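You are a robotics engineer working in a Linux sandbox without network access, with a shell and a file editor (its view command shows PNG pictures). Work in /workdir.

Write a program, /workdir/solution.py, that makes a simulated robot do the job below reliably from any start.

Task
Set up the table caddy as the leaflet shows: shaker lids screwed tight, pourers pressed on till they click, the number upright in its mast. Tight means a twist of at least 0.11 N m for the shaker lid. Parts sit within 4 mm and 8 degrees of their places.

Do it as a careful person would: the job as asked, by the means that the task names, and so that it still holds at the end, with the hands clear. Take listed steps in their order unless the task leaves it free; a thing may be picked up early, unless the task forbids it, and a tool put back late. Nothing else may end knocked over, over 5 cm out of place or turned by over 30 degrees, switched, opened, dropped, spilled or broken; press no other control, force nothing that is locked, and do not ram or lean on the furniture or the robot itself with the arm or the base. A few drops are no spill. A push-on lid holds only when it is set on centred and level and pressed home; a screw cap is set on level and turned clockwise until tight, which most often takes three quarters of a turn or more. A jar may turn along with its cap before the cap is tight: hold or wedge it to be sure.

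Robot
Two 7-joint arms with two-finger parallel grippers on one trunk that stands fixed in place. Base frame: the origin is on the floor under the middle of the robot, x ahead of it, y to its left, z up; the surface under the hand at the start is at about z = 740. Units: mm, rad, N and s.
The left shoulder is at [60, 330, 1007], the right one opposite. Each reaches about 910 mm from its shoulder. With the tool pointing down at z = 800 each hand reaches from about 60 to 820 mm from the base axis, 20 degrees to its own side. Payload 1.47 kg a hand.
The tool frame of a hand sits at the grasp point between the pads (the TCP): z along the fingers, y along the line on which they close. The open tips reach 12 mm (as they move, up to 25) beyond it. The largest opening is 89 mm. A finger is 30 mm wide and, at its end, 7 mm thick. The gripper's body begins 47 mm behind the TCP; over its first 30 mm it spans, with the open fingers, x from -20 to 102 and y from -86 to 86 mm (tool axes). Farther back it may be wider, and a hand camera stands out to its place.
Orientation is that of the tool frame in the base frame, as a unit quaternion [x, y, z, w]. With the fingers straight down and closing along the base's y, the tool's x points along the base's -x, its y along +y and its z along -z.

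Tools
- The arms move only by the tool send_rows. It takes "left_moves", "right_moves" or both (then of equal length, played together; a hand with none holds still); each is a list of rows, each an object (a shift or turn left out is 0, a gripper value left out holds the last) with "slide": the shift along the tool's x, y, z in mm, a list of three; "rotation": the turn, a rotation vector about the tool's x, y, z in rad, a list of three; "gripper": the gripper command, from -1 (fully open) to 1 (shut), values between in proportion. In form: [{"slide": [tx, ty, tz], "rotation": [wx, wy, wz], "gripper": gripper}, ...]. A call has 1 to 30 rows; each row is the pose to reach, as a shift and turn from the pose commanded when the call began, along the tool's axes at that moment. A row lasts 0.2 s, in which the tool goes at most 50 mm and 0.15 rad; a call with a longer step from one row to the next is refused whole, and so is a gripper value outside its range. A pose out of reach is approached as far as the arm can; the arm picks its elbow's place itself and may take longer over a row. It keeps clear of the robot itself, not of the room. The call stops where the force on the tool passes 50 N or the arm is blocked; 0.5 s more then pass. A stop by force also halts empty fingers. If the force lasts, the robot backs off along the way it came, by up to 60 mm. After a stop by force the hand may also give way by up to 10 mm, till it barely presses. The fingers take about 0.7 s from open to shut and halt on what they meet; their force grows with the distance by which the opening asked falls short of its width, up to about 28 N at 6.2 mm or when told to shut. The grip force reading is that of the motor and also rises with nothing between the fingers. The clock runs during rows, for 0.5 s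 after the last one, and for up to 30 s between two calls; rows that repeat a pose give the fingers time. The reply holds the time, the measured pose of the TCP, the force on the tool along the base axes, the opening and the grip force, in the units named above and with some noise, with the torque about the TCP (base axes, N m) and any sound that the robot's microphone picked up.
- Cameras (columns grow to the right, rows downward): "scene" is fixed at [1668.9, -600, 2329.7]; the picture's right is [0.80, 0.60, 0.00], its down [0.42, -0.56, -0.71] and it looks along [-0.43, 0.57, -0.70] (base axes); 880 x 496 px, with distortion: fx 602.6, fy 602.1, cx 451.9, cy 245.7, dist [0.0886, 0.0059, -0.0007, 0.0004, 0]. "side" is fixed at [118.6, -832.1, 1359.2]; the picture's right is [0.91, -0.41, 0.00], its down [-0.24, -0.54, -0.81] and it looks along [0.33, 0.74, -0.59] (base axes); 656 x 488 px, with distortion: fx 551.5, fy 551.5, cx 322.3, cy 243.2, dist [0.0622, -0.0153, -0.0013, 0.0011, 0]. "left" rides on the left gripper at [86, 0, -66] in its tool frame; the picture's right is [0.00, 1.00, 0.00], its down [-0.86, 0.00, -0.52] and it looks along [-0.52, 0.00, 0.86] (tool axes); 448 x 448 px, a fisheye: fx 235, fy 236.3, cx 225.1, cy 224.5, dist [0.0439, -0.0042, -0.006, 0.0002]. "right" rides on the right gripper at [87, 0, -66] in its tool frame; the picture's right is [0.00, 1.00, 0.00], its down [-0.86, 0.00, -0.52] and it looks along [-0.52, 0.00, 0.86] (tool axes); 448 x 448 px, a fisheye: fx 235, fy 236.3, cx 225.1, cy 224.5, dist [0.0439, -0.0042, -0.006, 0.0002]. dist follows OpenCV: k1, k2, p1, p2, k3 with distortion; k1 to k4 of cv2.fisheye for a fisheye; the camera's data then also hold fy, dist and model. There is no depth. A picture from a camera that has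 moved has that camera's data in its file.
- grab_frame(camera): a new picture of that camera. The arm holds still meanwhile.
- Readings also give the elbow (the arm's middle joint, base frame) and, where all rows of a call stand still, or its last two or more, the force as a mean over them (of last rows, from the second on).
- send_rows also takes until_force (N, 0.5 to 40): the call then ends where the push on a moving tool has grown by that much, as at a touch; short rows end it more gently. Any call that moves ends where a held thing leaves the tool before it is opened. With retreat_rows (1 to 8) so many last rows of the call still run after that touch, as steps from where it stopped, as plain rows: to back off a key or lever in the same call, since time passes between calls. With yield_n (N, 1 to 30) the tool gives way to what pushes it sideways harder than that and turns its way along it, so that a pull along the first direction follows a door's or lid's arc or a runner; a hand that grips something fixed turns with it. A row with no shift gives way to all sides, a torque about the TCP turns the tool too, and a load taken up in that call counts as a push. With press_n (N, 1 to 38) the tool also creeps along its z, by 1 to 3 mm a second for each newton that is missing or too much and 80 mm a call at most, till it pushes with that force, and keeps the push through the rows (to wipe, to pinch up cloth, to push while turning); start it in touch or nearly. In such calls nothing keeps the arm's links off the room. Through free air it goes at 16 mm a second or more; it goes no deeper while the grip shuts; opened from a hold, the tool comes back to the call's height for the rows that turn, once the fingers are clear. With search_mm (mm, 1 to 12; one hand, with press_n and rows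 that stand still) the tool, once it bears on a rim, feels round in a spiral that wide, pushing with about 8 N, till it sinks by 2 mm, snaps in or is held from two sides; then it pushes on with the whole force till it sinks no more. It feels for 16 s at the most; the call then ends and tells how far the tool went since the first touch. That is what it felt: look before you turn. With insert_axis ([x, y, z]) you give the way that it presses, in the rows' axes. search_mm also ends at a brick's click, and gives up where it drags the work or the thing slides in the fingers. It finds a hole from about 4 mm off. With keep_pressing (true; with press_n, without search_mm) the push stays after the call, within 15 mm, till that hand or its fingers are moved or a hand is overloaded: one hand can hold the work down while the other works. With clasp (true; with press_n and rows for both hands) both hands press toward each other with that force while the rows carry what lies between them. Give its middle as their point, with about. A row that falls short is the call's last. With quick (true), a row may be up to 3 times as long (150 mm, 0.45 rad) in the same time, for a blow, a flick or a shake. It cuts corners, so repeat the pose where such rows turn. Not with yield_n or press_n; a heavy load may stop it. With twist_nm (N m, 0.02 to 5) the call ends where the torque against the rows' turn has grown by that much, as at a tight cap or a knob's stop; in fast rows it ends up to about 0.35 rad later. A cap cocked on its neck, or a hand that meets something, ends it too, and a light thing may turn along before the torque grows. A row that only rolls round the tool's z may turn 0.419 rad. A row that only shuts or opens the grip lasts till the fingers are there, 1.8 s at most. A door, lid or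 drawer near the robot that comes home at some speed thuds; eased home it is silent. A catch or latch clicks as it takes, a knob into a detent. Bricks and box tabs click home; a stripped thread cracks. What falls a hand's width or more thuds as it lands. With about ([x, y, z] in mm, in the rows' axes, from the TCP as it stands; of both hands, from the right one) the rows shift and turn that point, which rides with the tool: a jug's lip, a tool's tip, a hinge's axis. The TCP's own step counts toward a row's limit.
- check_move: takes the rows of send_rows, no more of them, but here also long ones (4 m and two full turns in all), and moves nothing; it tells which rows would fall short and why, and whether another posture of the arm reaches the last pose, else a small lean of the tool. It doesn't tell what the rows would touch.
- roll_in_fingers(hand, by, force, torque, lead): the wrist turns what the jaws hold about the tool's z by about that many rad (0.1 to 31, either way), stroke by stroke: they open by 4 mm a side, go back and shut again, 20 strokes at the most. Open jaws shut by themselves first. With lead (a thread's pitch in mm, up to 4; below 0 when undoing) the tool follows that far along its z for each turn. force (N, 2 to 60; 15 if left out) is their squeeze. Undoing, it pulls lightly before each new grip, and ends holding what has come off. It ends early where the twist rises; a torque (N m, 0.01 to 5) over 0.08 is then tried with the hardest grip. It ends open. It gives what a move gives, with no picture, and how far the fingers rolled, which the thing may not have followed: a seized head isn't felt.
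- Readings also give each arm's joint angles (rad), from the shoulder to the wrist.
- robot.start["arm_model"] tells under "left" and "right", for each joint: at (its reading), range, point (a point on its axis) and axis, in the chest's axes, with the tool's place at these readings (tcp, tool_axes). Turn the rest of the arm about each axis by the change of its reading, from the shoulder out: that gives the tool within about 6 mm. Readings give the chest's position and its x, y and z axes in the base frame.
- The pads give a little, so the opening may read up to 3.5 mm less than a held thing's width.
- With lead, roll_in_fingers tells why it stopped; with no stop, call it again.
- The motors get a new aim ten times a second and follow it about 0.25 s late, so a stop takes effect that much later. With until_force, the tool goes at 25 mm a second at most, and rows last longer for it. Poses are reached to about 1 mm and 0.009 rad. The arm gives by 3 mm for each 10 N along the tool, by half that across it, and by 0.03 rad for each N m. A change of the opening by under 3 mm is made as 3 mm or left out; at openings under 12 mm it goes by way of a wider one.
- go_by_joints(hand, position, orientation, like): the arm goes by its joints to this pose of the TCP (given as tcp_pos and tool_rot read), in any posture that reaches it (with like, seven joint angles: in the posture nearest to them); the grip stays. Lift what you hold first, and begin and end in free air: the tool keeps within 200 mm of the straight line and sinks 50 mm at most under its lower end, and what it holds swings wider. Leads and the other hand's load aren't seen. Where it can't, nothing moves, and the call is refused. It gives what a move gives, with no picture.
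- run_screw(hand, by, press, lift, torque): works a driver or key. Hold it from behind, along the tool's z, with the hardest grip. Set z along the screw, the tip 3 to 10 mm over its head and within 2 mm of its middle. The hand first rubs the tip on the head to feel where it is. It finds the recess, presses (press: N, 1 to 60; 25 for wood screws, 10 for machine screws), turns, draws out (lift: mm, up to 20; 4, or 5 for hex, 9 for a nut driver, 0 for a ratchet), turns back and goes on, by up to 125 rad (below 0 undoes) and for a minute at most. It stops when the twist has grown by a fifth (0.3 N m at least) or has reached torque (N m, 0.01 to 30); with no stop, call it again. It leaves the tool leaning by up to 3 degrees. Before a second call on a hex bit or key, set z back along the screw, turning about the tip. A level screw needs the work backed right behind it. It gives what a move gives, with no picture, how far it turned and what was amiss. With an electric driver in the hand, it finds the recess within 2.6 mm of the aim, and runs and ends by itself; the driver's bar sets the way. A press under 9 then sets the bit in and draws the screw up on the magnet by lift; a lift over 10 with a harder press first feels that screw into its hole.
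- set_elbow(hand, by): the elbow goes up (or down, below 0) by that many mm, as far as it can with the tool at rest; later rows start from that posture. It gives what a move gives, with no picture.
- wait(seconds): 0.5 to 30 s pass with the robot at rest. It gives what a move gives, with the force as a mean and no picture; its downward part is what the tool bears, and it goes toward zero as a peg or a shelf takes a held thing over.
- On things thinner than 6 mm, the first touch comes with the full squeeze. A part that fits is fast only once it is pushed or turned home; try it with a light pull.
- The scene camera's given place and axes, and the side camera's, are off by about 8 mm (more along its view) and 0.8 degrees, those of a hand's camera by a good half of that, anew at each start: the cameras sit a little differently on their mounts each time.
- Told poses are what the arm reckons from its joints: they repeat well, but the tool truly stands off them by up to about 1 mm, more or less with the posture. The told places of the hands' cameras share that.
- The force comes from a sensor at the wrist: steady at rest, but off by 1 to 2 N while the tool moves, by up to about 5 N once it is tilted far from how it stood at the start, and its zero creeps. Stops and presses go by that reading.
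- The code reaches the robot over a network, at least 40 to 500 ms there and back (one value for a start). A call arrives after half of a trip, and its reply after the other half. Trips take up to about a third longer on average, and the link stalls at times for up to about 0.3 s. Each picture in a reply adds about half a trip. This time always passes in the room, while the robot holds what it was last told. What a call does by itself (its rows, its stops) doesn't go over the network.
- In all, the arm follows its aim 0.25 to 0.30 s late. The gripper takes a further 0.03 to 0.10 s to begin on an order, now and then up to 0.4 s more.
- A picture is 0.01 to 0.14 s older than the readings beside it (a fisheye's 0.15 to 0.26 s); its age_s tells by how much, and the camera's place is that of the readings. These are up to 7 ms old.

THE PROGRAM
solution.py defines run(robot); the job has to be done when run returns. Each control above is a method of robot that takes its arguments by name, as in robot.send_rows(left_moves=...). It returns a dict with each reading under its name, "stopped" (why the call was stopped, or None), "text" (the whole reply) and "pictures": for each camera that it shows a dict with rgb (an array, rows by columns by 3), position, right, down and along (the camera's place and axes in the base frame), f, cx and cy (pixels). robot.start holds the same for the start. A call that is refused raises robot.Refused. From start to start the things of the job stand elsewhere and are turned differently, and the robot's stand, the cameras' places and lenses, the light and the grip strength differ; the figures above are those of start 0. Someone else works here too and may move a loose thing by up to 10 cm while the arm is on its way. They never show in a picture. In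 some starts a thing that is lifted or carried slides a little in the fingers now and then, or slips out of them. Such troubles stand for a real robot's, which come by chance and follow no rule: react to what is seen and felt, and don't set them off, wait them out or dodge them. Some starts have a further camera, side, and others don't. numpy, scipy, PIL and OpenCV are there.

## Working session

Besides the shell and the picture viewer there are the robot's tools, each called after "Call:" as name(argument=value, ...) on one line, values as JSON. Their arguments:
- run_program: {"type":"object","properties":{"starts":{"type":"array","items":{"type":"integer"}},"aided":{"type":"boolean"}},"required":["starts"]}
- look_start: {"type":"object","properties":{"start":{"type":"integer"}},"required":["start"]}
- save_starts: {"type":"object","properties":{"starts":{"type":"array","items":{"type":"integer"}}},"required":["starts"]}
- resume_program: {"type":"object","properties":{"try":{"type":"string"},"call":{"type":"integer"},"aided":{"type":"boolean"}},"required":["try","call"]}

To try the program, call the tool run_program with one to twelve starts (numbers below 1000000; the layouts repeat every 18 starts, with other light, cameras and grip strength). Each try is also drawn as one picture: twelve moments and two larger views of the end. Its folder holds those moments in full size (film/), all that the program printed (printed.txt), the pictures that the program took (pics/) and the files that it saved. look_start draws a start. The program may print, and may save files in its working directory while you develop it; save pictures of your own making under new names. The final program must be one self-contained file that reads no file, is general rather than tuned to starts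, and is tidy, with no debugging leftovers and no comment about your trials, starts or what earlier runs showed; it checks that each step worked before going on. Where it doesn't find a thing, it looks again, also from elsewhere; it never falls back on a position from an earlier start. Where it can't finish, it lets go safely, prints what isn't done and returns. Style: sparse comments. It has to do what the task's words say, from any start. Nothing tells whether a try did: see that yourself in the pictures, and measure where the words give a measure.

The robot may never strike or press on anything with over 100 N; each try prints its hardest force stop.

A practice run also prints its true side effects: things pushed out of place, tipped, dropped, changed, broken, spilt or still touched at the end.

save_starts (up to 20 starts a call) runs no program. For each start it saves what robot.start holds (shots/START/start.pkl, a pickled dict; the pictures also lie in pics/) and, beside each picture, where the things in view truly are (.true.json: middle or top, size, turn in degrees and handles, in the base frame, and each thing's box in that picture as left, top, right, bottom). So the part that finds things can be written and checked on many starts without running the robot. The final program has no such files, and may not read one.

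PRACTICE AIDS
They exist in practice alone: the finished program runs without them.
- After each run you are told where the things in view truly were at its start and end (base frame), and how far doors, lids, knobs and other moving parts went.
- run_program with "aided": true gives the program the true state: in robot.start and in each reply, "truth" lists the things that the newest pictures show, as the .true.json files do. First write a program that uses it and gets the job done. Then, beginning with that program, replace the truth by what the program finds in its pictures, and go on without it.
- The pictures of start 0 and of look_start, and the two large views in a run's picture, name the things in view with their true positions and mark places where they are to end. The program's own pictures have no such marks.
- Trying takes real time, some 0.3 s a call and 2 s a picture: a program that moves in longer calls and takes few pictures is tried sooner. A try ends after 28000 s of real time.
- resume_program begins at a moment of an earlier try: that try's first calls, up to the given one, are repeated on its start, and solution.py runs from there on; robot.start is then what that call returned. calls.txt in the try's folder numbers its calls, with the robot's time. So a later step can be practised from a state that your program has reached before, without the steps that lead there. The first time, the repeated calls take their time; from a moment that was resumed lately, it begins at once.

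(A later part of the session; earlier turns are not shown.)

```bash
cd /workdir; cat > tool_truth.py <<'E'
import json,glob,pickle,sys
for s in (map(int,sys.argv[1:]) if len(sys.argv)>1 else range(18)):
    d=pickle.load(open(f'shots/{s}/start.pkl','rb'))
    print('== start',s,'L',d['left_tcp_pos'],d['left_tool_rot'],'R',d['right_tcp_pos'],d['right_tool_rot'],list(d['pictures']),d['chest position'], 'scene',d['pictures']['scene']['position'])
    seen={}
    for f in glob.glob(f'shots/{s}/pics/*.true.json'):
        for t in json.load(open(f))['things']:
            seen[(t['name'],tuple(t['centre']))]=t
    for k in sorted(seen):
        t=seen[k]; print('   %-18s'%t['name'],t['centre'],t['size'],t['yaw'],t['tilt'],t['foot_top_z'],{a:b for a,b in t.items() if a not in('name','centre','size','yaw','tilt','foot_top_z','box')})
E
python3 tool_truth.py
```

```text
== start 0 L [462.0, -26.1, 995.5] [0.0, 1.0, 0.0, 0.0] R [377.0, -349.7, 1091.1] [0.001, 1.0, 0.0, -0.001] ['scene', 'right', 'left', 'side'] [-0.0, -0.1, 1007.0] scene [1668.9 -600.  2329.7]
   caddy leaflet      [692.0, 30.0, 873.0] [420.0, 193.0, 265.0] -88.0 0 [740.0, 1005.0] {}
   cheese shaker      [357.0, 268.0, 777.0] [48.0, 48.0, 74.0] 34.0 0 [740.0, 814.0] {}
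   chili shaker       [524.0, 119.0, 777.0] [48.0, 48.0, 74.0] 66.0 0 [740.0, 814.0] {}
   herb shaker        [332.0, 129.0, 777.0] [48.0, 48.0, 74.0] -65.0 0 [740.0, 814.0] {}
   number holder      [499.0, -290.0, 751.0] [160.0, 50.0, 22.0] -96.0 0 [740.0, 762.0] {}
   number mast        [503.0, -245.0, 815.0] [68.0, 12.0, 141.0] -96.0 0 [745.0, 886.0] {}
   oil cruet          [370.0, 25.0, 793.0] [42.0, 42.0, 107.0] 67.0 0 [740.0, 847.0] {}
   pourer             [300.0, -265.0, 755.0] [30.0, 30.0, 42.0] 7.0 90 [740.0, 770.0] {}
   pourer             [383.0, -478.0, 755.0] [30.0, 30.0, 42.0] 168.0 90 [740.0, 770.0] {}
   shaker lid         [322.0, -335.0, 749.0] [47.0, 47.0, 18.0] -35.0 0 [740.0, 758.0] {}
   shaker lid         [410.0, -291.0, 749.0] [47.0, 47.0, 18.0] -101.0 0 [740.0, 758.0] {}
   shaker lid         [577.0, -235.0, 749.0] [47.0, 47.0, 18.0] 84.0 0 [740.0, 758.0] {}
   table caddy        [349.0, -108.0, 756.0] [210.0, 140.0, 32.0] 173.0 0 [740.0, 772.0] {}
   table number card  [494.0, -330.0, 776.0] [60.0, 3.0, 62.0] -96.0 0 [745.0, 807.0] {}
   vinegar cruet      [510.0, -9.0, 793.0] [42.0, 42.0, 107.0] -47.0 0 [740.0, 847.0] {}
== start 1 L [452.2, 99.6, 1006.0] [-0.001, 1.0, -0.001, 0.0] R [384.9, -257.5, 1059.6] [0.001, 1.0, 0.0, 0.0] ['scene', 'right', 'left', 'side'] [0.0, 0.0, 1007.1] scene [1698.8 -326.  2216. ]
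   cheese shaker      [749.0, -54.0, 777.0] [48.0, 48.0, 74.0] 104.0 0 [740.0, 814.0] {}
   chili shaker       [596.0, 263.0, 777.0] [48.0, 48.0, 74.0] 101.0 0 [740.0, 814.0] {}
   herb shaker        [720.0, 145.0, 777.0] [48.0, 48.0, 74.0] 130.0 0 [740.0, 814.0] {}
   number holder      [707.0, -309.0, 751.0] [160.0, 50.0, 22.0] -110.0 0 [740.0, 762.0] {}
   number mast        [722.0, -267.0, 815.0] [68.0, 12.0, 141.0] -110.0 0 [745.0, 886.0] {}
   oil cruet          [488.0, -92.0, 793.0] [42.0, 42.0, 107.0] 13.0 0 [740.0, 847.0] {}
   pourer             [466.0, -442.0, 755.0] [30.0, 30.0, 42.0] -171.0 90 [740.0, 770.0] {}
   pourer             [572.0, -199.0, 755.0] [30.0, 30.0, 42.0] -145.0 90 [740.0, 770.0] {}
   shaker lid         [441.0, 86.0, 749.0] [47.0, 47.0, 18.0] -144.0 0 [740.0, 758.0] {}
   shaker lid         [483.0, -210.0, 749.0] [47.0, 47.0, 18.0] -44.0 0 [740.0, 758.0] {}
   shaker lid         [574.0, -315.0, 749.0] [47.0, 47.0, 18.0] 63.0 0 [740.0, 758.0] {}
   table caddy        [629.0, -37.0, 756.0] [210.0, 140.0, 32.0] -91.0 0 [740.0, 772.0] {}
   table number card  [693.0, -346.0, 776.0] [60.0, 3.0, 62.0] -110.0 0 [745.0, 807.0] {}
   vinegar cruet      [559.0, 170.0, 793.0] [42.0, 42.0, 107.0] -119.0 0 [740.0, 847.0] {}
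== start 2 L [447.3, 119.5, 1012.0] [0.0, 1.0, 0.0, 0.0] R [388.4, -253.8, 1101.2] [0.001, 1.0, -0.001, 0.002] ['scene', 'right', 'left', 'side'] [0.1, 0.0, 1007.0] scene [ 155.  -834.6 1341.9]
   cheese shaker      [564.0, -154.0, 777.0] [48.0, 48.0, 74.0] 171.0 0 [740.0, 814.0] {}
   chili shaker       [623.0, 349.0, 777.0] [48.0, 48.0, 74.0] -175.0 0 [740.0, 814.0] {}
   herb shaker        [654.0, -143.0, 777.0] [48.0, 48.0, 74.0] 123.0 0 [740.0, 814.0] {}
   number mast        [719.0, -248.0, 815.0] [68.0, 12.0, 141.0] -79.0 0 [745.0, 886.0] {}
   oil cruet          [704.0, 274.0, 793.0] [42.0, 42.0, 107.0] 93.0 0 [740.0, 847.0] {}
   pourer             [530.0, -247.0, 755.0] [30.0, 30.0, 42.0] 161.0 90 [740.0, 770.0] {}
   pourer             [746.0, -98.0, 755.0] [30.0, 30.0, 42.0] -55.0 90 [740.0, 770.0] {}
   shaker lid         [501.0, -416.0, 749.0] [47.0, 47.0, 18.0] -140.0 0 [740.0, 758.0] {}
   shaker lid         [504.0, -320.0, 749.0] [47.0, 47.0, 18.0] -142.0 0 [740.0, 758.0] {}
   shaker lid         [610.0, -361.0, 749.0] [47.0, 47.0, 18.0] 131.0 0 [740.0, 758.0] {}
   table caddy        [580.0, 44.0, 756.0] [210.0, 140.0, 32.0] 3.0 0 [740.0, 772.0] {}
   table number card  [735.0, -332.0, 776.0] [60.0, 3.0, 62.0] -79.0 0 [745.0, 807.0] {}
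   vinegar cruet      [753.0, 166.0, 793.0] [42.0, 42.0, 107.0] -63.0 0 [740.0, 847.0] {}
== start 3 L [386.3, 62.7, 1077.0] [0.0, 1.0, 0.0, 0.0] R [446.4, -296.1, 1039.4] [-0.001, 1.0, -0.001, -0.001] ['scene', 'right', 'left', 'side'] [0.0, -0.1, 1007.0] scene [1505.8 -576.1 1841.2]
   caddy leaflet      [688.0, 18.0, 873.0] [420.0, 193.0, 265.0] -91.0 0 [740.0, 1005.0] {}
   cheese shaker      [489.0, 168.0, 777.0] [48.0, 48.0, 74.0] 15.0 0 [740.0, 814.0] {}
   chili shaker       [412.0, 196.0, 777.0] [48.0, 48.0, 74.0] -75.0 0 [740.0, 814.0] {}
   herb shaker        [283.0, 123.0, 777.0] [48.0, 48.0, 74.0] 125.0 0 [740.0, 814.0] {}
   number holder      [505.0, -265.0, 751.0] [160.0, 50.0, 22.0] -90.0 0 [740.0, 762.0] {}
   number mast        [505.0, -220.0, 815.0] [68.0, 12.0, 141.0] -90.0 0 [745.0, 886.0] {}
   oil cruet          [359.0, 62.0, 793.0] [42.0, 42.0, 107.0] 22.0 0 [740.0, 847.0] {}
   pourer             [269.0, -279.0, 755.0] [30.0, 30.0, 42.0] -43.0 90 [740.0, 770.0] {}
   pourer             [627.0, -269.0, 755.0] [30.0, 30.0, 42.0] 25.0 90 [740.0, 770.0] {}
   shaker lid         [328.0, -33.0, 749.0] [47.0, 47.0, 18.0] 146.0 0 [740.0, 758.0] {}
   shaker lid         [330.0, -439.0, 749.0] [47.0, 47.0, 18.0] -76.0 0 [740.0, 758.0] {}
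   shaker lid         [376.0, -269.0, 749.0] [47.0, 47.0, 18.0] 50.0 0 [740.0, 758.0] {}
   table caddy        [498.0, -48.0, 756.0] [210.0, 140.0, 32.0] 88.0 0 [740.0, 772.0] {}
   table number card  [505.0, -305.0, 776.0] [60.0, 3.0, 62.0] -90.0 0 [745.0, 807.0] {}
   vinegar cruet      [310.0, 210.0, 793.0] [42.0, 42.0, 107.0] 14.0 0 [740.0, 847.0] {}
== start 4 L [462.7, 12.2, 1032.1] [0.001, 1.0, 0.0, 0.0] R [423.6, -458.0, 1068.3] [0.0, 1.0, 0.001, 0.0] ['scene', 'right', 'left', 'side'] [-0.1, -0.1, 1006.9] scene [1771.5 -828.5 2148.2]
   caddy leaflet      [678.0, 62.0, 873.0] [420.0, 193.0, 265.0] -88.0 0 [740.0, 1005.0] {}
   cheese shaker      [293.0, 213.0, 777.0] [48.0, 48.0, 74.0] 8.0 0 [740.0, 814.0] {}
   chili shaker       [376.0, 370.0, 777.0] [48.0, 48.0, 74.0] -93.0 0 [740.0, 814.0] {}
   herb shaker        [448.0, 259.0, 777.0] [48.0, 48.0, 74.0] 90.0 0 [740.0, 814.0] {}
   number holder      [437.0, -260.0, 751.0] [160.0, 50.0, 22.0] -80.0 0 [740.0, 762.0] {}
   number mast        [430.0, -216.0, 815.0] [68.0, 12.0, 141.0] -80.0 0 [745.0, 886.0] {}
   oil cruet          [361.0, 131.0, 793.0] [42.0, 42.0, 107.0] -132.0 0 [740.0, 847.0] {}
   pourer             [303.0, -398.0, 755.0] [30.0, 30.0, 42.0] -170.0 90 [740.0, 770.0] {}
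   pourer             [525.0, -316.0, 755.0] [30.0, 30.0, 42.0] -115.0 90 [740.0, 770.0] {}
   shaker lid         [300.0, -251.0, 749.0] [47.0, 47.0, 18.0] 151.0 0 [740.0, 758.0] {}
   shaker lid         [420.0, -445.0, 749.0] [47.0, 47.0, 18.0] 55.0 0 [740.0, 758.0] {}
   shaker lid         [630.0, -216.0, 749.0] [47.0, 47.0, 18.0] -75.0 0 [740.0, 758.0] {}
   table caddy        [419.0, -40.0, 756.0] [210.0, 140.0, 32.0] -150.0 0 [740.0, 772.0] {}
   table number card  [444.0, -300.0, 776.0] [60.0, 3.0, 62.0] -80.0 0 [745.0, 807.0] {}
   vinegar cruet      [508.0, 146.0, 793.0] [42.0, 42.0, 107.0] 117.0 0 [740.0, 847.0] {}
== start 5 L [388.3, 49.6, 1074.3] [0.0, 1.0, 0.0, 0.0] R [540.6, -350.0, 1011.6] [-0.001, 1.0, 0.0, 0.001] ['scene', 'right', 'left', 'side'] [0.0, 0.0, 1007.0] scene [1720.8 -419.9 1942. ]
   cheese shaker      [465.0, 223.0, 777.0] [48.0, 48.0, 74.0] 91.0 0 [740.0, 814.0] {}
   chili shaker       [600.0, 302.0, 777.0] [48.0, 48.0, 74.0] -168.0 0 [740.0, 814.0] {}
   herb shaker        [455.0, 112.0, 777.0] [48.0, 48.0, 74.0] -141.0 0 [740.0, 814.0] {}
   number holder      [623.0, -308.0, 751.0] [160.0, 50.0, 22.0] -84.0 0 [740.0, 762.0] {}
   number mast        [619.0, -263.0, 815.0] [68.0, 12.0, 141.0] -84.0 0 [745.0, 886.0] {}
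   oil cruet          [364.0, 71.0, 793.0] [42.0, 42.0, 107.0] -53.0 0 [740.0, 847.0] {}
   pourer             [427.0, -187.0, 755.0] [30.0, 30.0, 42.0] 160.0 90 [740.0, 770.0] {}
   pourer             [487.0, -321.0, 755.0] [30.0, 30.0, 42.0] -170.0 90 [740.0, 770.0] {}
   shaker lid         [411.0, -302.0, 749.0] [47.0, 47.0, 18.0] -172.0 0 [740.0, 758.0] {}
   shaker lid         [413.0, -388.0, 749.0] [47.0, 47.0, 18.0] 9.0 0 [740.0, 758.0] {}
   shaker lid         [720.0, -290.0, 749.0] [47.0, 47.0, 18.0] 153.0 0 [740.0, 758.0] {}
   table caddy        [529.0, -35.0, 756.0] [210.0, 140.0, 32.0] -5.0 0 [740.0, 772.0] {}
   table number card  [628.0, -348.0, 776.0] [60.0, 3.0, 62.0] -84.0 0 [745.0, 807.0] {}
   vinegar cruet      [615.0, 152.0, 793.0] [42.0, 42.0, 107.0] 76.0 0 [740.0, 847.0] {}
== start 6 L [439.5, 146.0, 1006.6] [0.0, 1.0, 0.0, 0.0] R [492.3, -275.8, 988.1] [0.002, 1.0, 0.0, -0.001] ['scene', 'right', 'left', 'side'] [0.1, -0.1, 1007.1] scene [1777.9 -634.2 2228.2]
   cheese shaker      [436.0, 6.0, 777.0] [48.0, 48.0, 74.0] -124.0 0 [740.0, 814.0] {}
   chili shaker       [651.0, 210.0, 777.0] [48.0, 48.0, 74.0] -128.0 0 [740.0, 814.0] {}
   herb shaker        [488.0, 218.0, 777.0] [48.0, 48.0, 74.0] -85.0 0 [740.0, 814.0] {}
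   number holder      [691.0, -244.0, 751.0] [160.0, 50.0, 22.0] -98.0 0 [740.0, 762.0] {}
   number mast        [697.0, -199.0, 815.0] [68.0, 12.0, 141.0] -98.0 0 [745.0, 886.0] {}
   oil cruet          [484.0, 112.0, 793.0] [42.0, 42.0, 107.0] 174.0 0 [740.0, 847.0] {}
   portion collar     [490.0, 480.0, 746.0] [24.0, 24.0, 12.0] -90.0 0 [740.0, 752.0] {}
   pourer             [403.0, -180.0, 755.0] [30.0, 30.0, 42.0] 169.0 90 [740.0, 770.0] {}
   pourer             [554.0, -276.0, 755.0] [30.0, 30.0, 42.0] -174.0 90 [740.0, 770.0] {}
   pump knob          [590.0, 435.0, 751.0] [38.0, 38.0, 22.0] -90.0 0 [740.0, 761.0] {}
   shaker lid         [471.0, -138.0, 749.0] [47.0, 47.0, 18.0] 103.0 0 [740.0, 758.0] {}
   shaker lid         [474.0, -254.0, 749.0] [47.0, 47.0, 18.0] -98.0 0 [740.0, 758.0] {}
   shaker lid         [578.0, -369.0, 749.0] [47.0, 47.0, 18.0] 10.0 0 [740.0, 758.0] {}
   table caddy        [641.0, -28.0, 756.0] [210.0, 140.0, 32.0] -88.0 0 [740.0, 772.0] {}
   table number card  [685.0, -283.0, 776.0] [60.0, 3.0, 62.0] -98.0 0 [745.0, 807.0] {}
   vinegar cruet      [627.0, 303.0, 793.0] [42.0, 42.0, 107.0] 180.0 0 [740.0, 847.0] {}
== start 7 L [454.0, 91.6, 1043.2] [0.003, 1.0, 0.001, 0.0] R [462.7, -267.9, 994.8] [0.0, 1.0, 0.0, 0.001] ['scene', 'right', 'left', 'side'] [0.1, 0.0, 1006.8] scene [-189.3 1836.9 1994.1]
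   cheese shaker      [512.0, 208.0, 777.0] [48.0, 48.0, 74.0] 1.0 0 [740.0, 814.0] {}
   chili shaker       [686.0, 284.0, 777.0] [48.0, 48.0, 74.0] -38.0 0 [740.0, 814.0] {}
   herb shaker        [658.0, 205.0, 777.0] [48.0, 48.0, 74.0] -74.0 0 [740.0, 814.0] {}
   number holder      [716.0, -300.0, 751.0] [160.0, 50.0, 22.0] -91.0 0 [740.0, 762.0] {}
   number mast        [716.0, -255.0, 815.0] [68.0, 12.0, 141.0] -91.0 0 [745.0, 886.0] {}
   oil cruet          [737.0, 82.0, 793.0] [42.0, 42.0, 107.0] -31.0 0 [740.0, 847.0] {}
   pourer             [478.0, -166.0, 755.0] [30.0, 30.0, 42.0] -38.0 90 [740.0, 770.0] {}
   pourer             [604.0, -290.0, 755.0] [30.0, 30.0, 42.0] -43.0 90 [740.0, 770.0] {}
   shaker lid         [619.0, -186.0, 749.0] [47.0, 47.0, 18.0] -92.0 0 [740.0, 758.0] {}
   shaker lid         [697.0, -474.0, 749.0] [47.0, 47.0, 18.0] 106.0 0 [740.0, 758.0] {}
   shaker lid         [849.0, -277.0, 749.0] [47.0, 47.0, 18.0] -2.0 0 [740.0, 758.0] {}
   table caddy        [555.0, 10.0, 756.0] [210.0, 140.0, 32.0] 152.0 0 [740.0, 772.0] {}
   table number card  [715.0, -340.0, 776.0] [60.0, 3.0, 62.0] -91.0 0 [745.0, 807.0] {}
   vinegar cruet      [741.0, -21.0, 793.0] [42.0, 42.0, 107.0] 54.0 0 [740.0, 847.0] {}
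== start 8 L [443.3, 131.8, 1016.1] [0.001, 1.0, 0.001, -0.001] R [411.1, -213.1, 1075.7] [0.0, 1.0, 0.0, 0.001] ['scene', 'right', 'left', 'side'] [-0.1, -0.3, 1007.1] scene [ 1913.5 -1288.2  2189.6]
   cheese shaker      [494.0, 170.0, 777.0] [48.0, 48.0, 74.0] 57.0 0 [740.0, 814.0] {}
   chili shaker       [741.0, 277.0, 777.0] [48.0, 48.0, 74.0] -10.0 0 [740.0, 814.0] {}
   herb shaker        [595.0, 196.0, 777.0] [48.0, 48.0, 74.0] 107.0 0 [740.0, 814.0] {}
   number mast        [738.0, -148.0, 815.0] [68.0, 12.0, 141.0] -110.0 0 [745.0, 886.0] {}
   oil cruet          [564.0, 320.0, 793.0] [42.0, 42.0, 107.0] -176.0 0 [740.0, 847.0] {}
   pourer             [521.0, -448.0, 755.0] [30.0, 30.0, 42.0] 137.0 90 [740.0, 770.0] {}
   pourer             [569.0, -165.0, 755.0] [30.0, 30.0, 42.0] 63.0 90 [740.0, 770.0] {}
   pump knob          [640.0, 435.0, 751.0] [38.0, 38.0, 22.0] -90.0 0 [740.0, 761.0] {}
   shaker lid         [470.0, -65.0, 749.0] [47.0, 47.0, 18.0] 7.0 0 [740.0, 758.0] {}
   shaker lid         [557.0, -333.0, 749.0] [47.0, 47.0, 18.0] 17.0 0 [740.0, 758.0] {}
   shaker lid         [669.0, -414.0, 749.0] [47.0, 47.0, 18.0] -80.0 0 [740.0, 758.0] {}
   table caddy        [644.0, 13.0, 756.0] [210.0, 140.0, 32.0] -176.0 0 [740.0, 772.0] {}
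   table number card  [708.0, -227.0, 776.0] [60.0, 3.0, 62.0] -110.0 0 [745.0, 807.0] {}
   vinegar cruet      [760.0, 164.0, 793.0] [42.0, 42.0, 107.0] 6.0 0 [740.0, 847.0] {}
== start 9 L [451.0, 105.2, 1021.5] [0.0, 1.0, 0.0, 0.0] R [400.6, -231.6, 1058.4] [0.0, 1.0, 0.0, 0.0] ['scene', 'right', 'left', 'side'] [-0.1, -0.0, 1007.1] scene [ 962.3 -816.  1937.8]
   cheese shaker      [481.0, 7.0, 777.0] [48.0, 48.0, 74.0] 160.0 0 [740.0, 814.0] {}
   chili shaker       [585.0, 366.0, 777.0] [48.0, 48.0, 74.0] 129.0 0 [740.0, 814.0] {}
   herb shaker        [715.0, 173.0, 777.0] [48.0, 48.0, 74.0] -41.0 0 [740.0, 814.0] {}
   number holder      [640.0, -259.0, 751.0] [160.0, 50.0, 22.0] -88.0 0 [740.0, 762.0] {}
   number mast        [638.0, -214.0, 815.0] [68.0, 12.0, 141.0] -88.0 0 [745.0, 886.0] {}
   oil cruet          [793.0, 273.0, 793.0] [42.0, 42.0, 107.0] 173.0 0 [740.0, 847.0] {}
   pourer             [541.0, -158.0, 755.0] [30.0, 30.0, 42.0] 162.0 90 [740.0, 770.0] {}
   pourer             [547.0, -239.0, 755.0] [30.0, 30.0, 42.0] 55.0 90 [740.0, 770.0] {}
   shaker lid         [512.0, -441.0, 749.0] [47.0, 47.0, 18.0] 38.0 0 [740.0, 758.0] {}
   shaker lid         [620.0, -447.0, 749.0] [47.0, 47.0, 18.0] -30.0 0 [740.0, 758.0] {}
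   shaker lid         [810.0, -284.0, 749.0] [47.0, 47.0, 18.0] 9.0 0 [740.0, 758.0] {}
   table caddy        [672.0, -42.0, 756.0] [210.0, 140.0, 32.0] -91.0 0 [740.0, 772.0] {}
   table number card  [642.0, -299.0, 776.0] [60.0, 3.0, 62.0] -88.0 0 [745.0, 807.0] {}
   vinegar cruet      [592.0, 150.0, 793.0] [42.0, 42.0, 107.0] 120.0 0 [740.0, 847.0] {}
== start 10 L [387.2, 60.2, 1085.6] [0.0, 1.0, -0.001, 0.001] R [392.8, -333.7, 1084.6] [0.0, 1.0, 0.0, 0.0] ['scene', 'right', 'left', 'side'] [0.1, -0.2, 1007.1] scene [-285.  1944.4 1959.5]
   cheese shaker      [473.0, 332.0, 777.0] [48.0, 48.0, 74.0] -149.0 0 [740.0, 814.0] {}
   chili shaker       [523.0, 191.0, 777.0] [48.0, 48.0, 74.0] 154.0 0 [740.0, 814.0] {}
   herb shaker        [636.0, 86.0, 777.0] [48.0, 48.0, 74.0] 25.0 0 [740.0, 814.0] {}
   number mast        [683.0, -138.0, 815.0] [68.0, 12.0, 141.0] -92.0 0 [745.0, 886.0] {}
   oil cruet          [514.0, 109.0, 793.0] [42.0, 42.0, 107.0] -145.0 0 [740.0, 847.0] {}
   pourer             [385.0, -238.0, 755.0] [30.0, 30.0, 42.0] -159.0 90 [740.0, 770.0] {}
   pourer             [499.0, -231.0, 755.0] [30.0, 30.0, 42.0] -21.0 90 [740.0, 770.0] {}
   shaker lid         [472.0, -324.0, 749.0] [47.0, 47.0, 18.0] -179.0 0 [740.0, 758.0] {}
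   shaker lid         [548.0, -379.0, 749.0] [47.0, 47.0, 18.0] 23.0 0 [740.0, 758.0] {}
   shaker lid         [591.0, -281.0, 749.0] [47.0, 47.0, 18.0] 152.0 0 [740.0, 758.0] {}
   table caddy        [513.0, -77.0, 756.0] [210.0, 140.0, 32.0] -157.0 0 [740.0, 772.0] {}
   table number card  [680.0, -223.0, 776.0] [60.0, 3.0, 62.0] -92.0 0 [745.0, 807.0] {}
   vinegar cruet      [445.0, 207.0, 793.0] [42.0, 42.0, 107.0] -121.0 0 [740.0, 847.0] {}
== start 11 L [446.1, 121.5, 1053.6] [0.002, 1.0, 0.0, -0.001] R [411.8, -211.6, 1035.9] [0.001, 1.0, -0.001, 0.0] ['scene', 'right', 'left', 'side'] [-0.1, 0.0, 1007.0] scene [ 463.4 -387.2 2032.8]
   cheese shaker      [683.0, 161.0, 777.0] [48.0, 48.0, 74.0] -29.0 0 [740.0, 814.0] {}
   chili shaker       [598.0, 321.0, 777.0] [48.0, 48.0, 74.0] -148.0 0 [740.0, 814.0] {}
   herb shaker        [732.0, 285.0, 777.0] [48.0, 48.0, 74.0] 131.0 0 [740.0, 814.0] {}
   number holder      [697.0, -282.0, 751.0] [160.0, 50.0, 22.0] -98.0 0 [740.0, 762.0] {}
   number mast        [704.0, -237.0, 815.0] [68.0, 12.0, 141.0] -98.0 0 [745.0, 886.0] {}
   oil cruet          [513.0, 173.0, 793.0] [42.0, 42.0, 107.0] 89.0 0 [740.0, 847.0] {}
   pourer             [537.0, -151.0, 755.0] [30.0, 30.0, 42.0] 42.0 90 [740.0, 770.0] {}
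   pourer             [547.0, -85.0, 755.0] [30.0, 30.0, 42.0] 143.0 90 [740.0, 770.0] {}
   shaker lid         [572.0, -270.0, 749.0] [47.0, 47.0, 18.0] 29.0 0 [740.0, 758.0] {}
   shaker lid         [743.0, -418.0, 749.0] [47.0, 47.0, 18.0] 73.0 0 [740.0, 758.0] {}
   shaker lid         [849.0, -204.0, 749.0] [47.0, 47.0, 18.0] 140.0 0 [740.0, 758.0] {}
   table caddy        [691.0, -72.0, 756.0] [210.0, 140.0, 32.0] 91.0 0 [740.0, 772.0] {}
   table number card  [692.0, -321.0, 776.0] [60.0, 3.0, 62.0] -98.0 0 [745.0, 807.0] {}
   vinegar cruet      [520.0, 30.0, 793.0] [42.0, 42.0, 107.0] -72.0 0 [740.0, 847.0] {}
== start 12 L [461.9, -27.2, 1034.1] [0.0, 1.0, -0.001, 0.0] R [406.6, -358.5, 1061.4] [0.0, 1.0, 0.0, 0.001] ['scene', 'right', 'left', 'side'] [-0.0, -0.0, 1006.9] scene [ 948.1 -839.3 1994.8]
   caddy leaflet      [788.0, -87.0, 873.0] [420.0, 193.0, 265.0] -88.0 0 [740.0, 1005.0] {}
   cheese shaker      [505.0, 233.0, 777.0] [48.0, 48.0, 74.0] 123.0 0 [740.0, 814.0] {}
   chili shaker       [607.0, 62.0, 777.0] [48.0, 48.0, 74.0] 62.0 0 [740.0, 814.0] {}
   herb shaker        [418.0, -51.0, 777.0] [48.0, 48.0, 74.0] 113.0 0 [740.0, 814.0] {}
   number holder      [536.0, -343.0, 751.0] [160.0, 50.0, 22.0] -94.0 0 [740.0, 762.0] {}
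   number mast        [539.0, -298.0, 815.0] [68.0, 12.0, 141.0] -94.0 0 [745.0, 886.0] {}
   oil cruet          [526.0, 82.0, 793.0] [42.0, 42.0, 107.0] 47.0 0 [740.0, 847.0] {}
   pourer             [405.0, -187.0, 755.0] [30.0, 30.0, 42.0] 39.0 90 [740.0, 770.0] {}
   pourer             [638.0, -512.0, 755.0] [30.0, 30.0, 42.0] 126.0 90 [740.0, 770.0] {}
   shaker lid         [378.0, -364.0, 749.0] [47.0, 47.0, 18.0] -144.0 0 [740.0, 758.0] {}
   shaker lid         [420.0, -286.0, 749.0] [47.0, 47.0, 18.0] 84.0 0 [740.0, 758.0] {}
   shaker lid         [481.0, -526.0, 749.0] [47.0, 47.0, 18.0] 39.0 0 [740.0, 758.0] {}
   table caddy        [581.0, -135.0, 756.0] [210.0, 140.0, 32.0] -84.0 0 [740.0, 772.0] {}
   table number card  [534.0, -383.0, 776.0] [60.0, 3.0, 62.0] -94.0 0 [745.0, 807.0] {}
   vinegar cruet      [433.0, 54.0, 793.0] [42.0, 42.0, 107.0] -69.0 0 [740.0, 847.0] {}
== start 13 L [435.9, 155.7, 1065.6] [0.0, 1.0, 0.0, 0.0] R [576.5, -311.5, 993.9] [0.0, 1.0, 0.0, 0.0] ['scene', 'right', 'left', 'side'] [0.2, 0.1, 1007.0] scene [ 272.3 -414.  1912.6]
   cheese shaker      [487.0, 231.0, 777.0] [48.0, 48.0, 74.0] 74.0 0 [740.0, 814.0] {}
   chili shaker       [595.0, 327.0, 777.0] [48.0, 48.0, 74.0] -149.0 0 [740.0, 814.0] {}
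   herb shaker        [509.0, 52.0, 777.0] [48.0, 48.0, 74.0] -123.0 0 [740.0, 814.0] {}
   number holder      [650.0, -173.0, 751.0] [160.0, 50.0, 22.0] -56.0 0 [740.0, 762.0] {}
   number mast        [625.0, -135.0, 815.0] [68.0, 12.0, 141.0] -56.0 0 [745.0, 886.0] {}
   oil cruet          [803.0, 291.0, 793.0] [42.0, 42.0, 107.0] -161.0 0 [740.0, 847.0] {}
   pourer             [522.0, -52.0, 755.0] [30.0, 30.0, 42.0] -34.0 90 [740.0, 770.0] {}
   pourer             [769.0, -394.0, 755.0] [30.0, 30.0, 42.0] 86.0 90 [740.0, 770.0] {}
   shaker lid         [520.0, -185.0, 749.0] [47.0, 47.0, 18.0] 0.0 0 [740.0, 758.0] {}
   shaker lid         [571.0, -335.0, 749.0] [47.0, 47.0, 18.0] 105.0 0 [740.0, 758.0] {}
   shaker lid         [825.0, -296.0, 749.0] [47.0, 47.0, 18.0] -157.0 0 [740.0, 758.0] {}
   table caddy        [669.0, 117.0, 756.0] [210.0, 140.0, 32.0] 92.0 0 [740.0, 772.0] {}
   table number card  [672.0, -206.0, 776.0] [60.0, 3.0, 62.0] -56.0 0 [745.0, 807.0] {}
   vinegar cruet      [727.0, 329.0, 793.0] [42.0, 42.0, 107.0] -54.0 0 [740.0, 847.0] {}
== start 14 L [451.9, 97.7, 1031.8] [0.001, 1.0, 0.0, 0.0] R [368.0, -280.6, 1095.6] [0.001, 1.0, -0.001, 0.0] ['scene', 'right', 'left', 'side'] [0.2, 0.1, 1006.9] scene [ 201.2 -438.  1822.9]
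   cheese shaker      [648.0, 138.0, 777.0] [48.0, 48.0, 74.0] 61.0 0 [740.0, 814.0] {}
   chili shaker       [504.0, 98.0, 777.0] [48.0, 48.0, 74.0] -36.0 0 [740.0, 814.0] {}
   herb shaker        [696.0, 262.0, 777.0] [48.0, 48.0, 74.0] -124.0 0 [740.0, 814.0] {}
   number mast        [667.0, -216.0, 815.0] [68.0, 12.0, 141.0] -99.0 0 [745.0, 886.0] {}
   oil cruet          [589.0, 268.0, 793.0] [42.0, 42.0, 107.0] -13.0 0 [740.0, 847.0] {}
   pourer             [497.0, -111.0, 755.0] [30.0, 30.0, 42.0] 86.0 90 [740.0, 770.0] {}
   pourer             [640.0, -411.0, 755.0] [30.0, 30.0, 42.0] 26.0 90 [740.0, 770.0] {}
   shaker lid         [497.0, -184.0, 749.0] [47.0, 47.0, 18.0] -5.0 0 [740.0, 758.0] {}
   shaker lid         [515.0, 12.0, 749.0] [47.0, 47.0, 18.0] 80.0 0 [740.0, 758.0] {}
   shaker lid         [567.0, -222.0, 749.0] [47.0, 47.0, 18.0] -95.0 0 [740.0, 758.0] {}
   table caddy        [660.0, -37.0, 756.0] [210.0, 140.0, 32.0] -81.0 0 [740.0, 772.0] {}
   table number card  [654.0, -300.0, 776.0] [60.0, 3.0, 62.0] -99.0 0 [745.0, 807.0] {}
   vinegar cruet      [725.0, 161.0, 793.0] [42.0, 42.0, 107.0] -11.0 0 [740.0, 847.0] {}
== start 15 L [448.8, 113.1, 1010.9] [0.0, 1.0, 0.0, 0.0] R [463.8, -266.1, 1004.1] [0.001, 1.0, 0.001, 0.0] ['scene', 'right', 'left', 'side'] [-0.3, 0.0, 1007.0] scene [1919.9  694.8 2216.7]
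   caddy leaflet      [666.0, 65.0, 873.0] [420.0, 193.0, 265.0] -92.0 0 [740.0, 1005.0] {}
   cheese shaker      [445.0, 192.0, 777.0] [48.0, 48.0, 74.0] -73.0 0 [740.0, 814.0] {}
   chili shaker       [328.0, 71.0, 777.0] [48.0, 48.0, 74.0] 16.0 0 [740.0, 814.0] {}
   herb shaker        [492.0, 275.0, 777.0] [48.0, 48.0, 74.0] -109.0 0 [740.0, 814.0] {}
   number holder      [517.0, -263.0, 751.0] [160.0, 50.0, 22.0] -89.0 0 [740.0, 762.0] {}
   number mast        [516.0, -218.0, 815.0] [68.0, 12.0, 141.0] -89.0 0 [745.0, 886.0] {}
   oil cruet          [486.0, 102.0, 793.0] [42.0, 42.0, 107.0] -147.0 0 [740.0, 847.0] {}
   pourer             [373.0, -198.0, 755.0] [30.0, 30.0, 42.0] -4.0 90 [740.0, 770.0] {}
   pourer             [606.0, -287.0, 755.0] [30.0, 30.0, 42.0] -69.0 90 [740.0, 770.0] {}
   pump knob          [440.0, 435.0, 751.0] [38.0, 38.0, 22.0] -90.0 0 [740.0, 761.0] {}
   shaker lid         [302.0, -307.0, 749.0] [47.0, 47.0, 18.0] -113.0 0 [740.0, 758.0] {}
   shaker lid         [304.0, -43.0, 749.0] [47.0, 47.0, 18.0] 73.0 0 [740.0, 758.0] {}
   shaker lid         [401.0, -390.0, 749.0] [47.0, 47.0, 18.0] 31.0 0 [740.0, 758.0] {}
   table caddy        [455.0, -55.0, 756.0] [210.0, 140.0, 32.0] -94.0 0 [740.0, 772.0] {}
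   table number card  [517.0, -303.0, 776.0] [60.0, 3.0, 62.0] -89.0 0 [745.0, 807.0] {}
   vinegar cruet      [343.0, 215.0, 793.0] [42.0, 42.0, 107.0] -17.0 0 [740.0, 847.0] {}
== start 16 L [454.2, 91.0, 1034.1] [-0.001, 1.0, 0.0, 0.0] R [382.5, -261.0, 1095.9] [0.001, 1.0, 0.0, 0.001] ['scene', 'right', 'left', 'side'] [-0.1, 0.2, 1006.9] scene [1626.3 -948.3 2096.8]
   cheese shaker      [432.0, 80.0, 777.0] [48.0, 48.0, 74.0] -168.0 0 [740.0, 814.0] {}
   chili shaker       [379.0, -81.0, 777.0] [48.0, 48.0, 74.0] 109.0 0 [740.0, 814.0] {}
   herb shaker        [455.0, 227.0, 777.0] [48.0, 48.0, 74.0] 50.0 0 [740.0, 814.0] {}
   number holder      [562.0, -394.0, 751.0] [160.0, 50.0, 22.0] -96.0 0 [740.0, 762.0] {}
   number mast        [567.0, -349.0, 815.0] [68.0, 12.0, 141.0] -96.0 0 [745.0, 886.0] {}
   oil cruet          [592.0, 167.0, 793.0] [42.0, 42.0, 107.0] -15.0 0 [740.0, 847.0] {}
   portion collar     [440.0, 380.0, 746.0] [24.0, 24.0, 12.0] -90.0 0 [740.0, 752.0] {}
   pourer             [653.0, -300.0, 755.0] [30.0, 30.0, 42.0] 86.0 90 [740.0, 770.0] {}
   pourer             [710.0, -511.0, 755.0] [30.0, 30.0, 42.0] 90.0 90 [740.0, 770.0] {}
   pump knob          [540.0, 335.0, 751.0] [38.0, 38.0, 22.0] -90.0 0 [740.0, 761.0] {}
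   shaker lid         [373.0, -221.0, 749.0] [47.0, 47.0, 18.0] 50.0 0 [740.0, 758.0] {}
   shaker lid         [390.0, -518.0, 749.0] [47.0, 47.0, 18.0] -91.0 0 [740.0, 758.0] {}
   shaker lid         [545.0, -557.0, 749.0] [47.0, 47.0, 18.0] -152.0 0 [740.0, 758.0] {}
   table caddy        [525.0, -142.0, 756.0] [210.0, 140.0, 32.0] -92.0 0 [740.0, 772.0] {}
   table number card  [558.0, -434.0, 776.0] [60.0, 3.0, 62.0] -96.0 0 [745.0, 807.0] {}
   vinegar cruet      [643.0, -149.0, 793.0] [42.0, 42.0, 107.0] -96.0 0 [740.0, 847.0] {}
== start 17 L [442.2, 137.0, 1042.7] [0.0, 1.0, 0.0, 0.0] R [374.5, -271.7, 1089.7] [0.0, 1.0, 0.0, 0.0] ['scene', 'right', 'left', 'side'] [-0.1, -0.1, 1007.1] scene [ 473.9 -870.7 2136.6]
   cheese shaker      [547.0, 135.0, 777.0] [48.0, 48.0, 74.0] -6.0 0 [740.0, 814.0] {}
   chili shaker       [497.0, 210.0, 777.0] [48.0, 48.0, 74.0] 177.0 0 [740.0, 814.0] {}
   herb shaker        [467.0, 104.0, 777.0] [48.0, 48.0, 74.0] -14.0 0 [740.0, 814.0] {}
   number mast        [709.0, -274.0, 815.0] [68.0, 12.0, 141.0] -90.0 0 [745.0, 886.0] {}
   oil cruet          [633.0, 167.0, 793.0] [42.0, 42.0, 107.0] 150.0 0 [740.0, 847.0] {}
   portion collar     [540.0, 430.0, 746.0] [24.0, 24.0, 12.0] -90.0 0 [740.0, 752.0] {}
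   pourer             [516.0, -58.0, 755.0] [30.0, 30.0, 42.0] 149.0 90 [740.0, 770.0] {}
   pourer             [625.0, -433.0, 755.0] [30.0, 30.0, 42.0] 94.0 90 [740.0, 770.0] {}
   pump knob          [640.0, 385.0, 751.0] [38.0, 38.0, 22.0] -90.0 0 [740.0, 761.0] {}
   shaker lid         [439.0, 28.0, 749.0] [47.0, 47.0, 18.0] -64.0 0 [740.0, 758.0] {}
   shaker lid         [552.0, -273.0, 749.0] [47.0, 47.0, 18.0] 34.0 0 [740.0, 758.0] {}
   shaker lid         [598.0, -188.0, 749.0] [47.0, 47.0, 18.0] -107.0 0 [740.0, 758.0] {}
   table caddy        [651.0, -31.0, 756.0] [210.0, 140.0, 32.0] -97.0 0 [740.0, 772.0] {}
   table number card  [708.0, -359.0, 776.0] [60.0, 3.0, 62.0] -90.0 0 [745.0, 807.0] {}
   vinegar cruet      [727.0, 251.0, 793.0] [42.0, 42.0, 107.0] 134.0 0 [740.0, 847.0] {}
```

```bash
cd /workdir; mkdir -p v; python3 -c "
import cv2,numpy as np
for k,rng in enumerate([range(0,6),range(6,12),range(12,18)]):
    rows=[]
    for s in rng:
        rows.append(np.hstack([cv2.imread(f'shots/{s}/pics/000_right.png'),cv2.imread(f'shots/{s}/pics/000_left.png')]))
    im=np.vstack([np.hstack(rows[i:i+2]) for i in (0,2,4)])
    cv2.imwrite(f'v/hands{k}.png',im)
im=cv2.imread('shots/0/pics/000_left.png'); cv2.imwrite('v/l0.png',cv2.resize(im[::-1,::-1],None,fx=3,fy=3,interpolation=cv2.INTER_CUBIC))
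"
```

```text
(no output)
```

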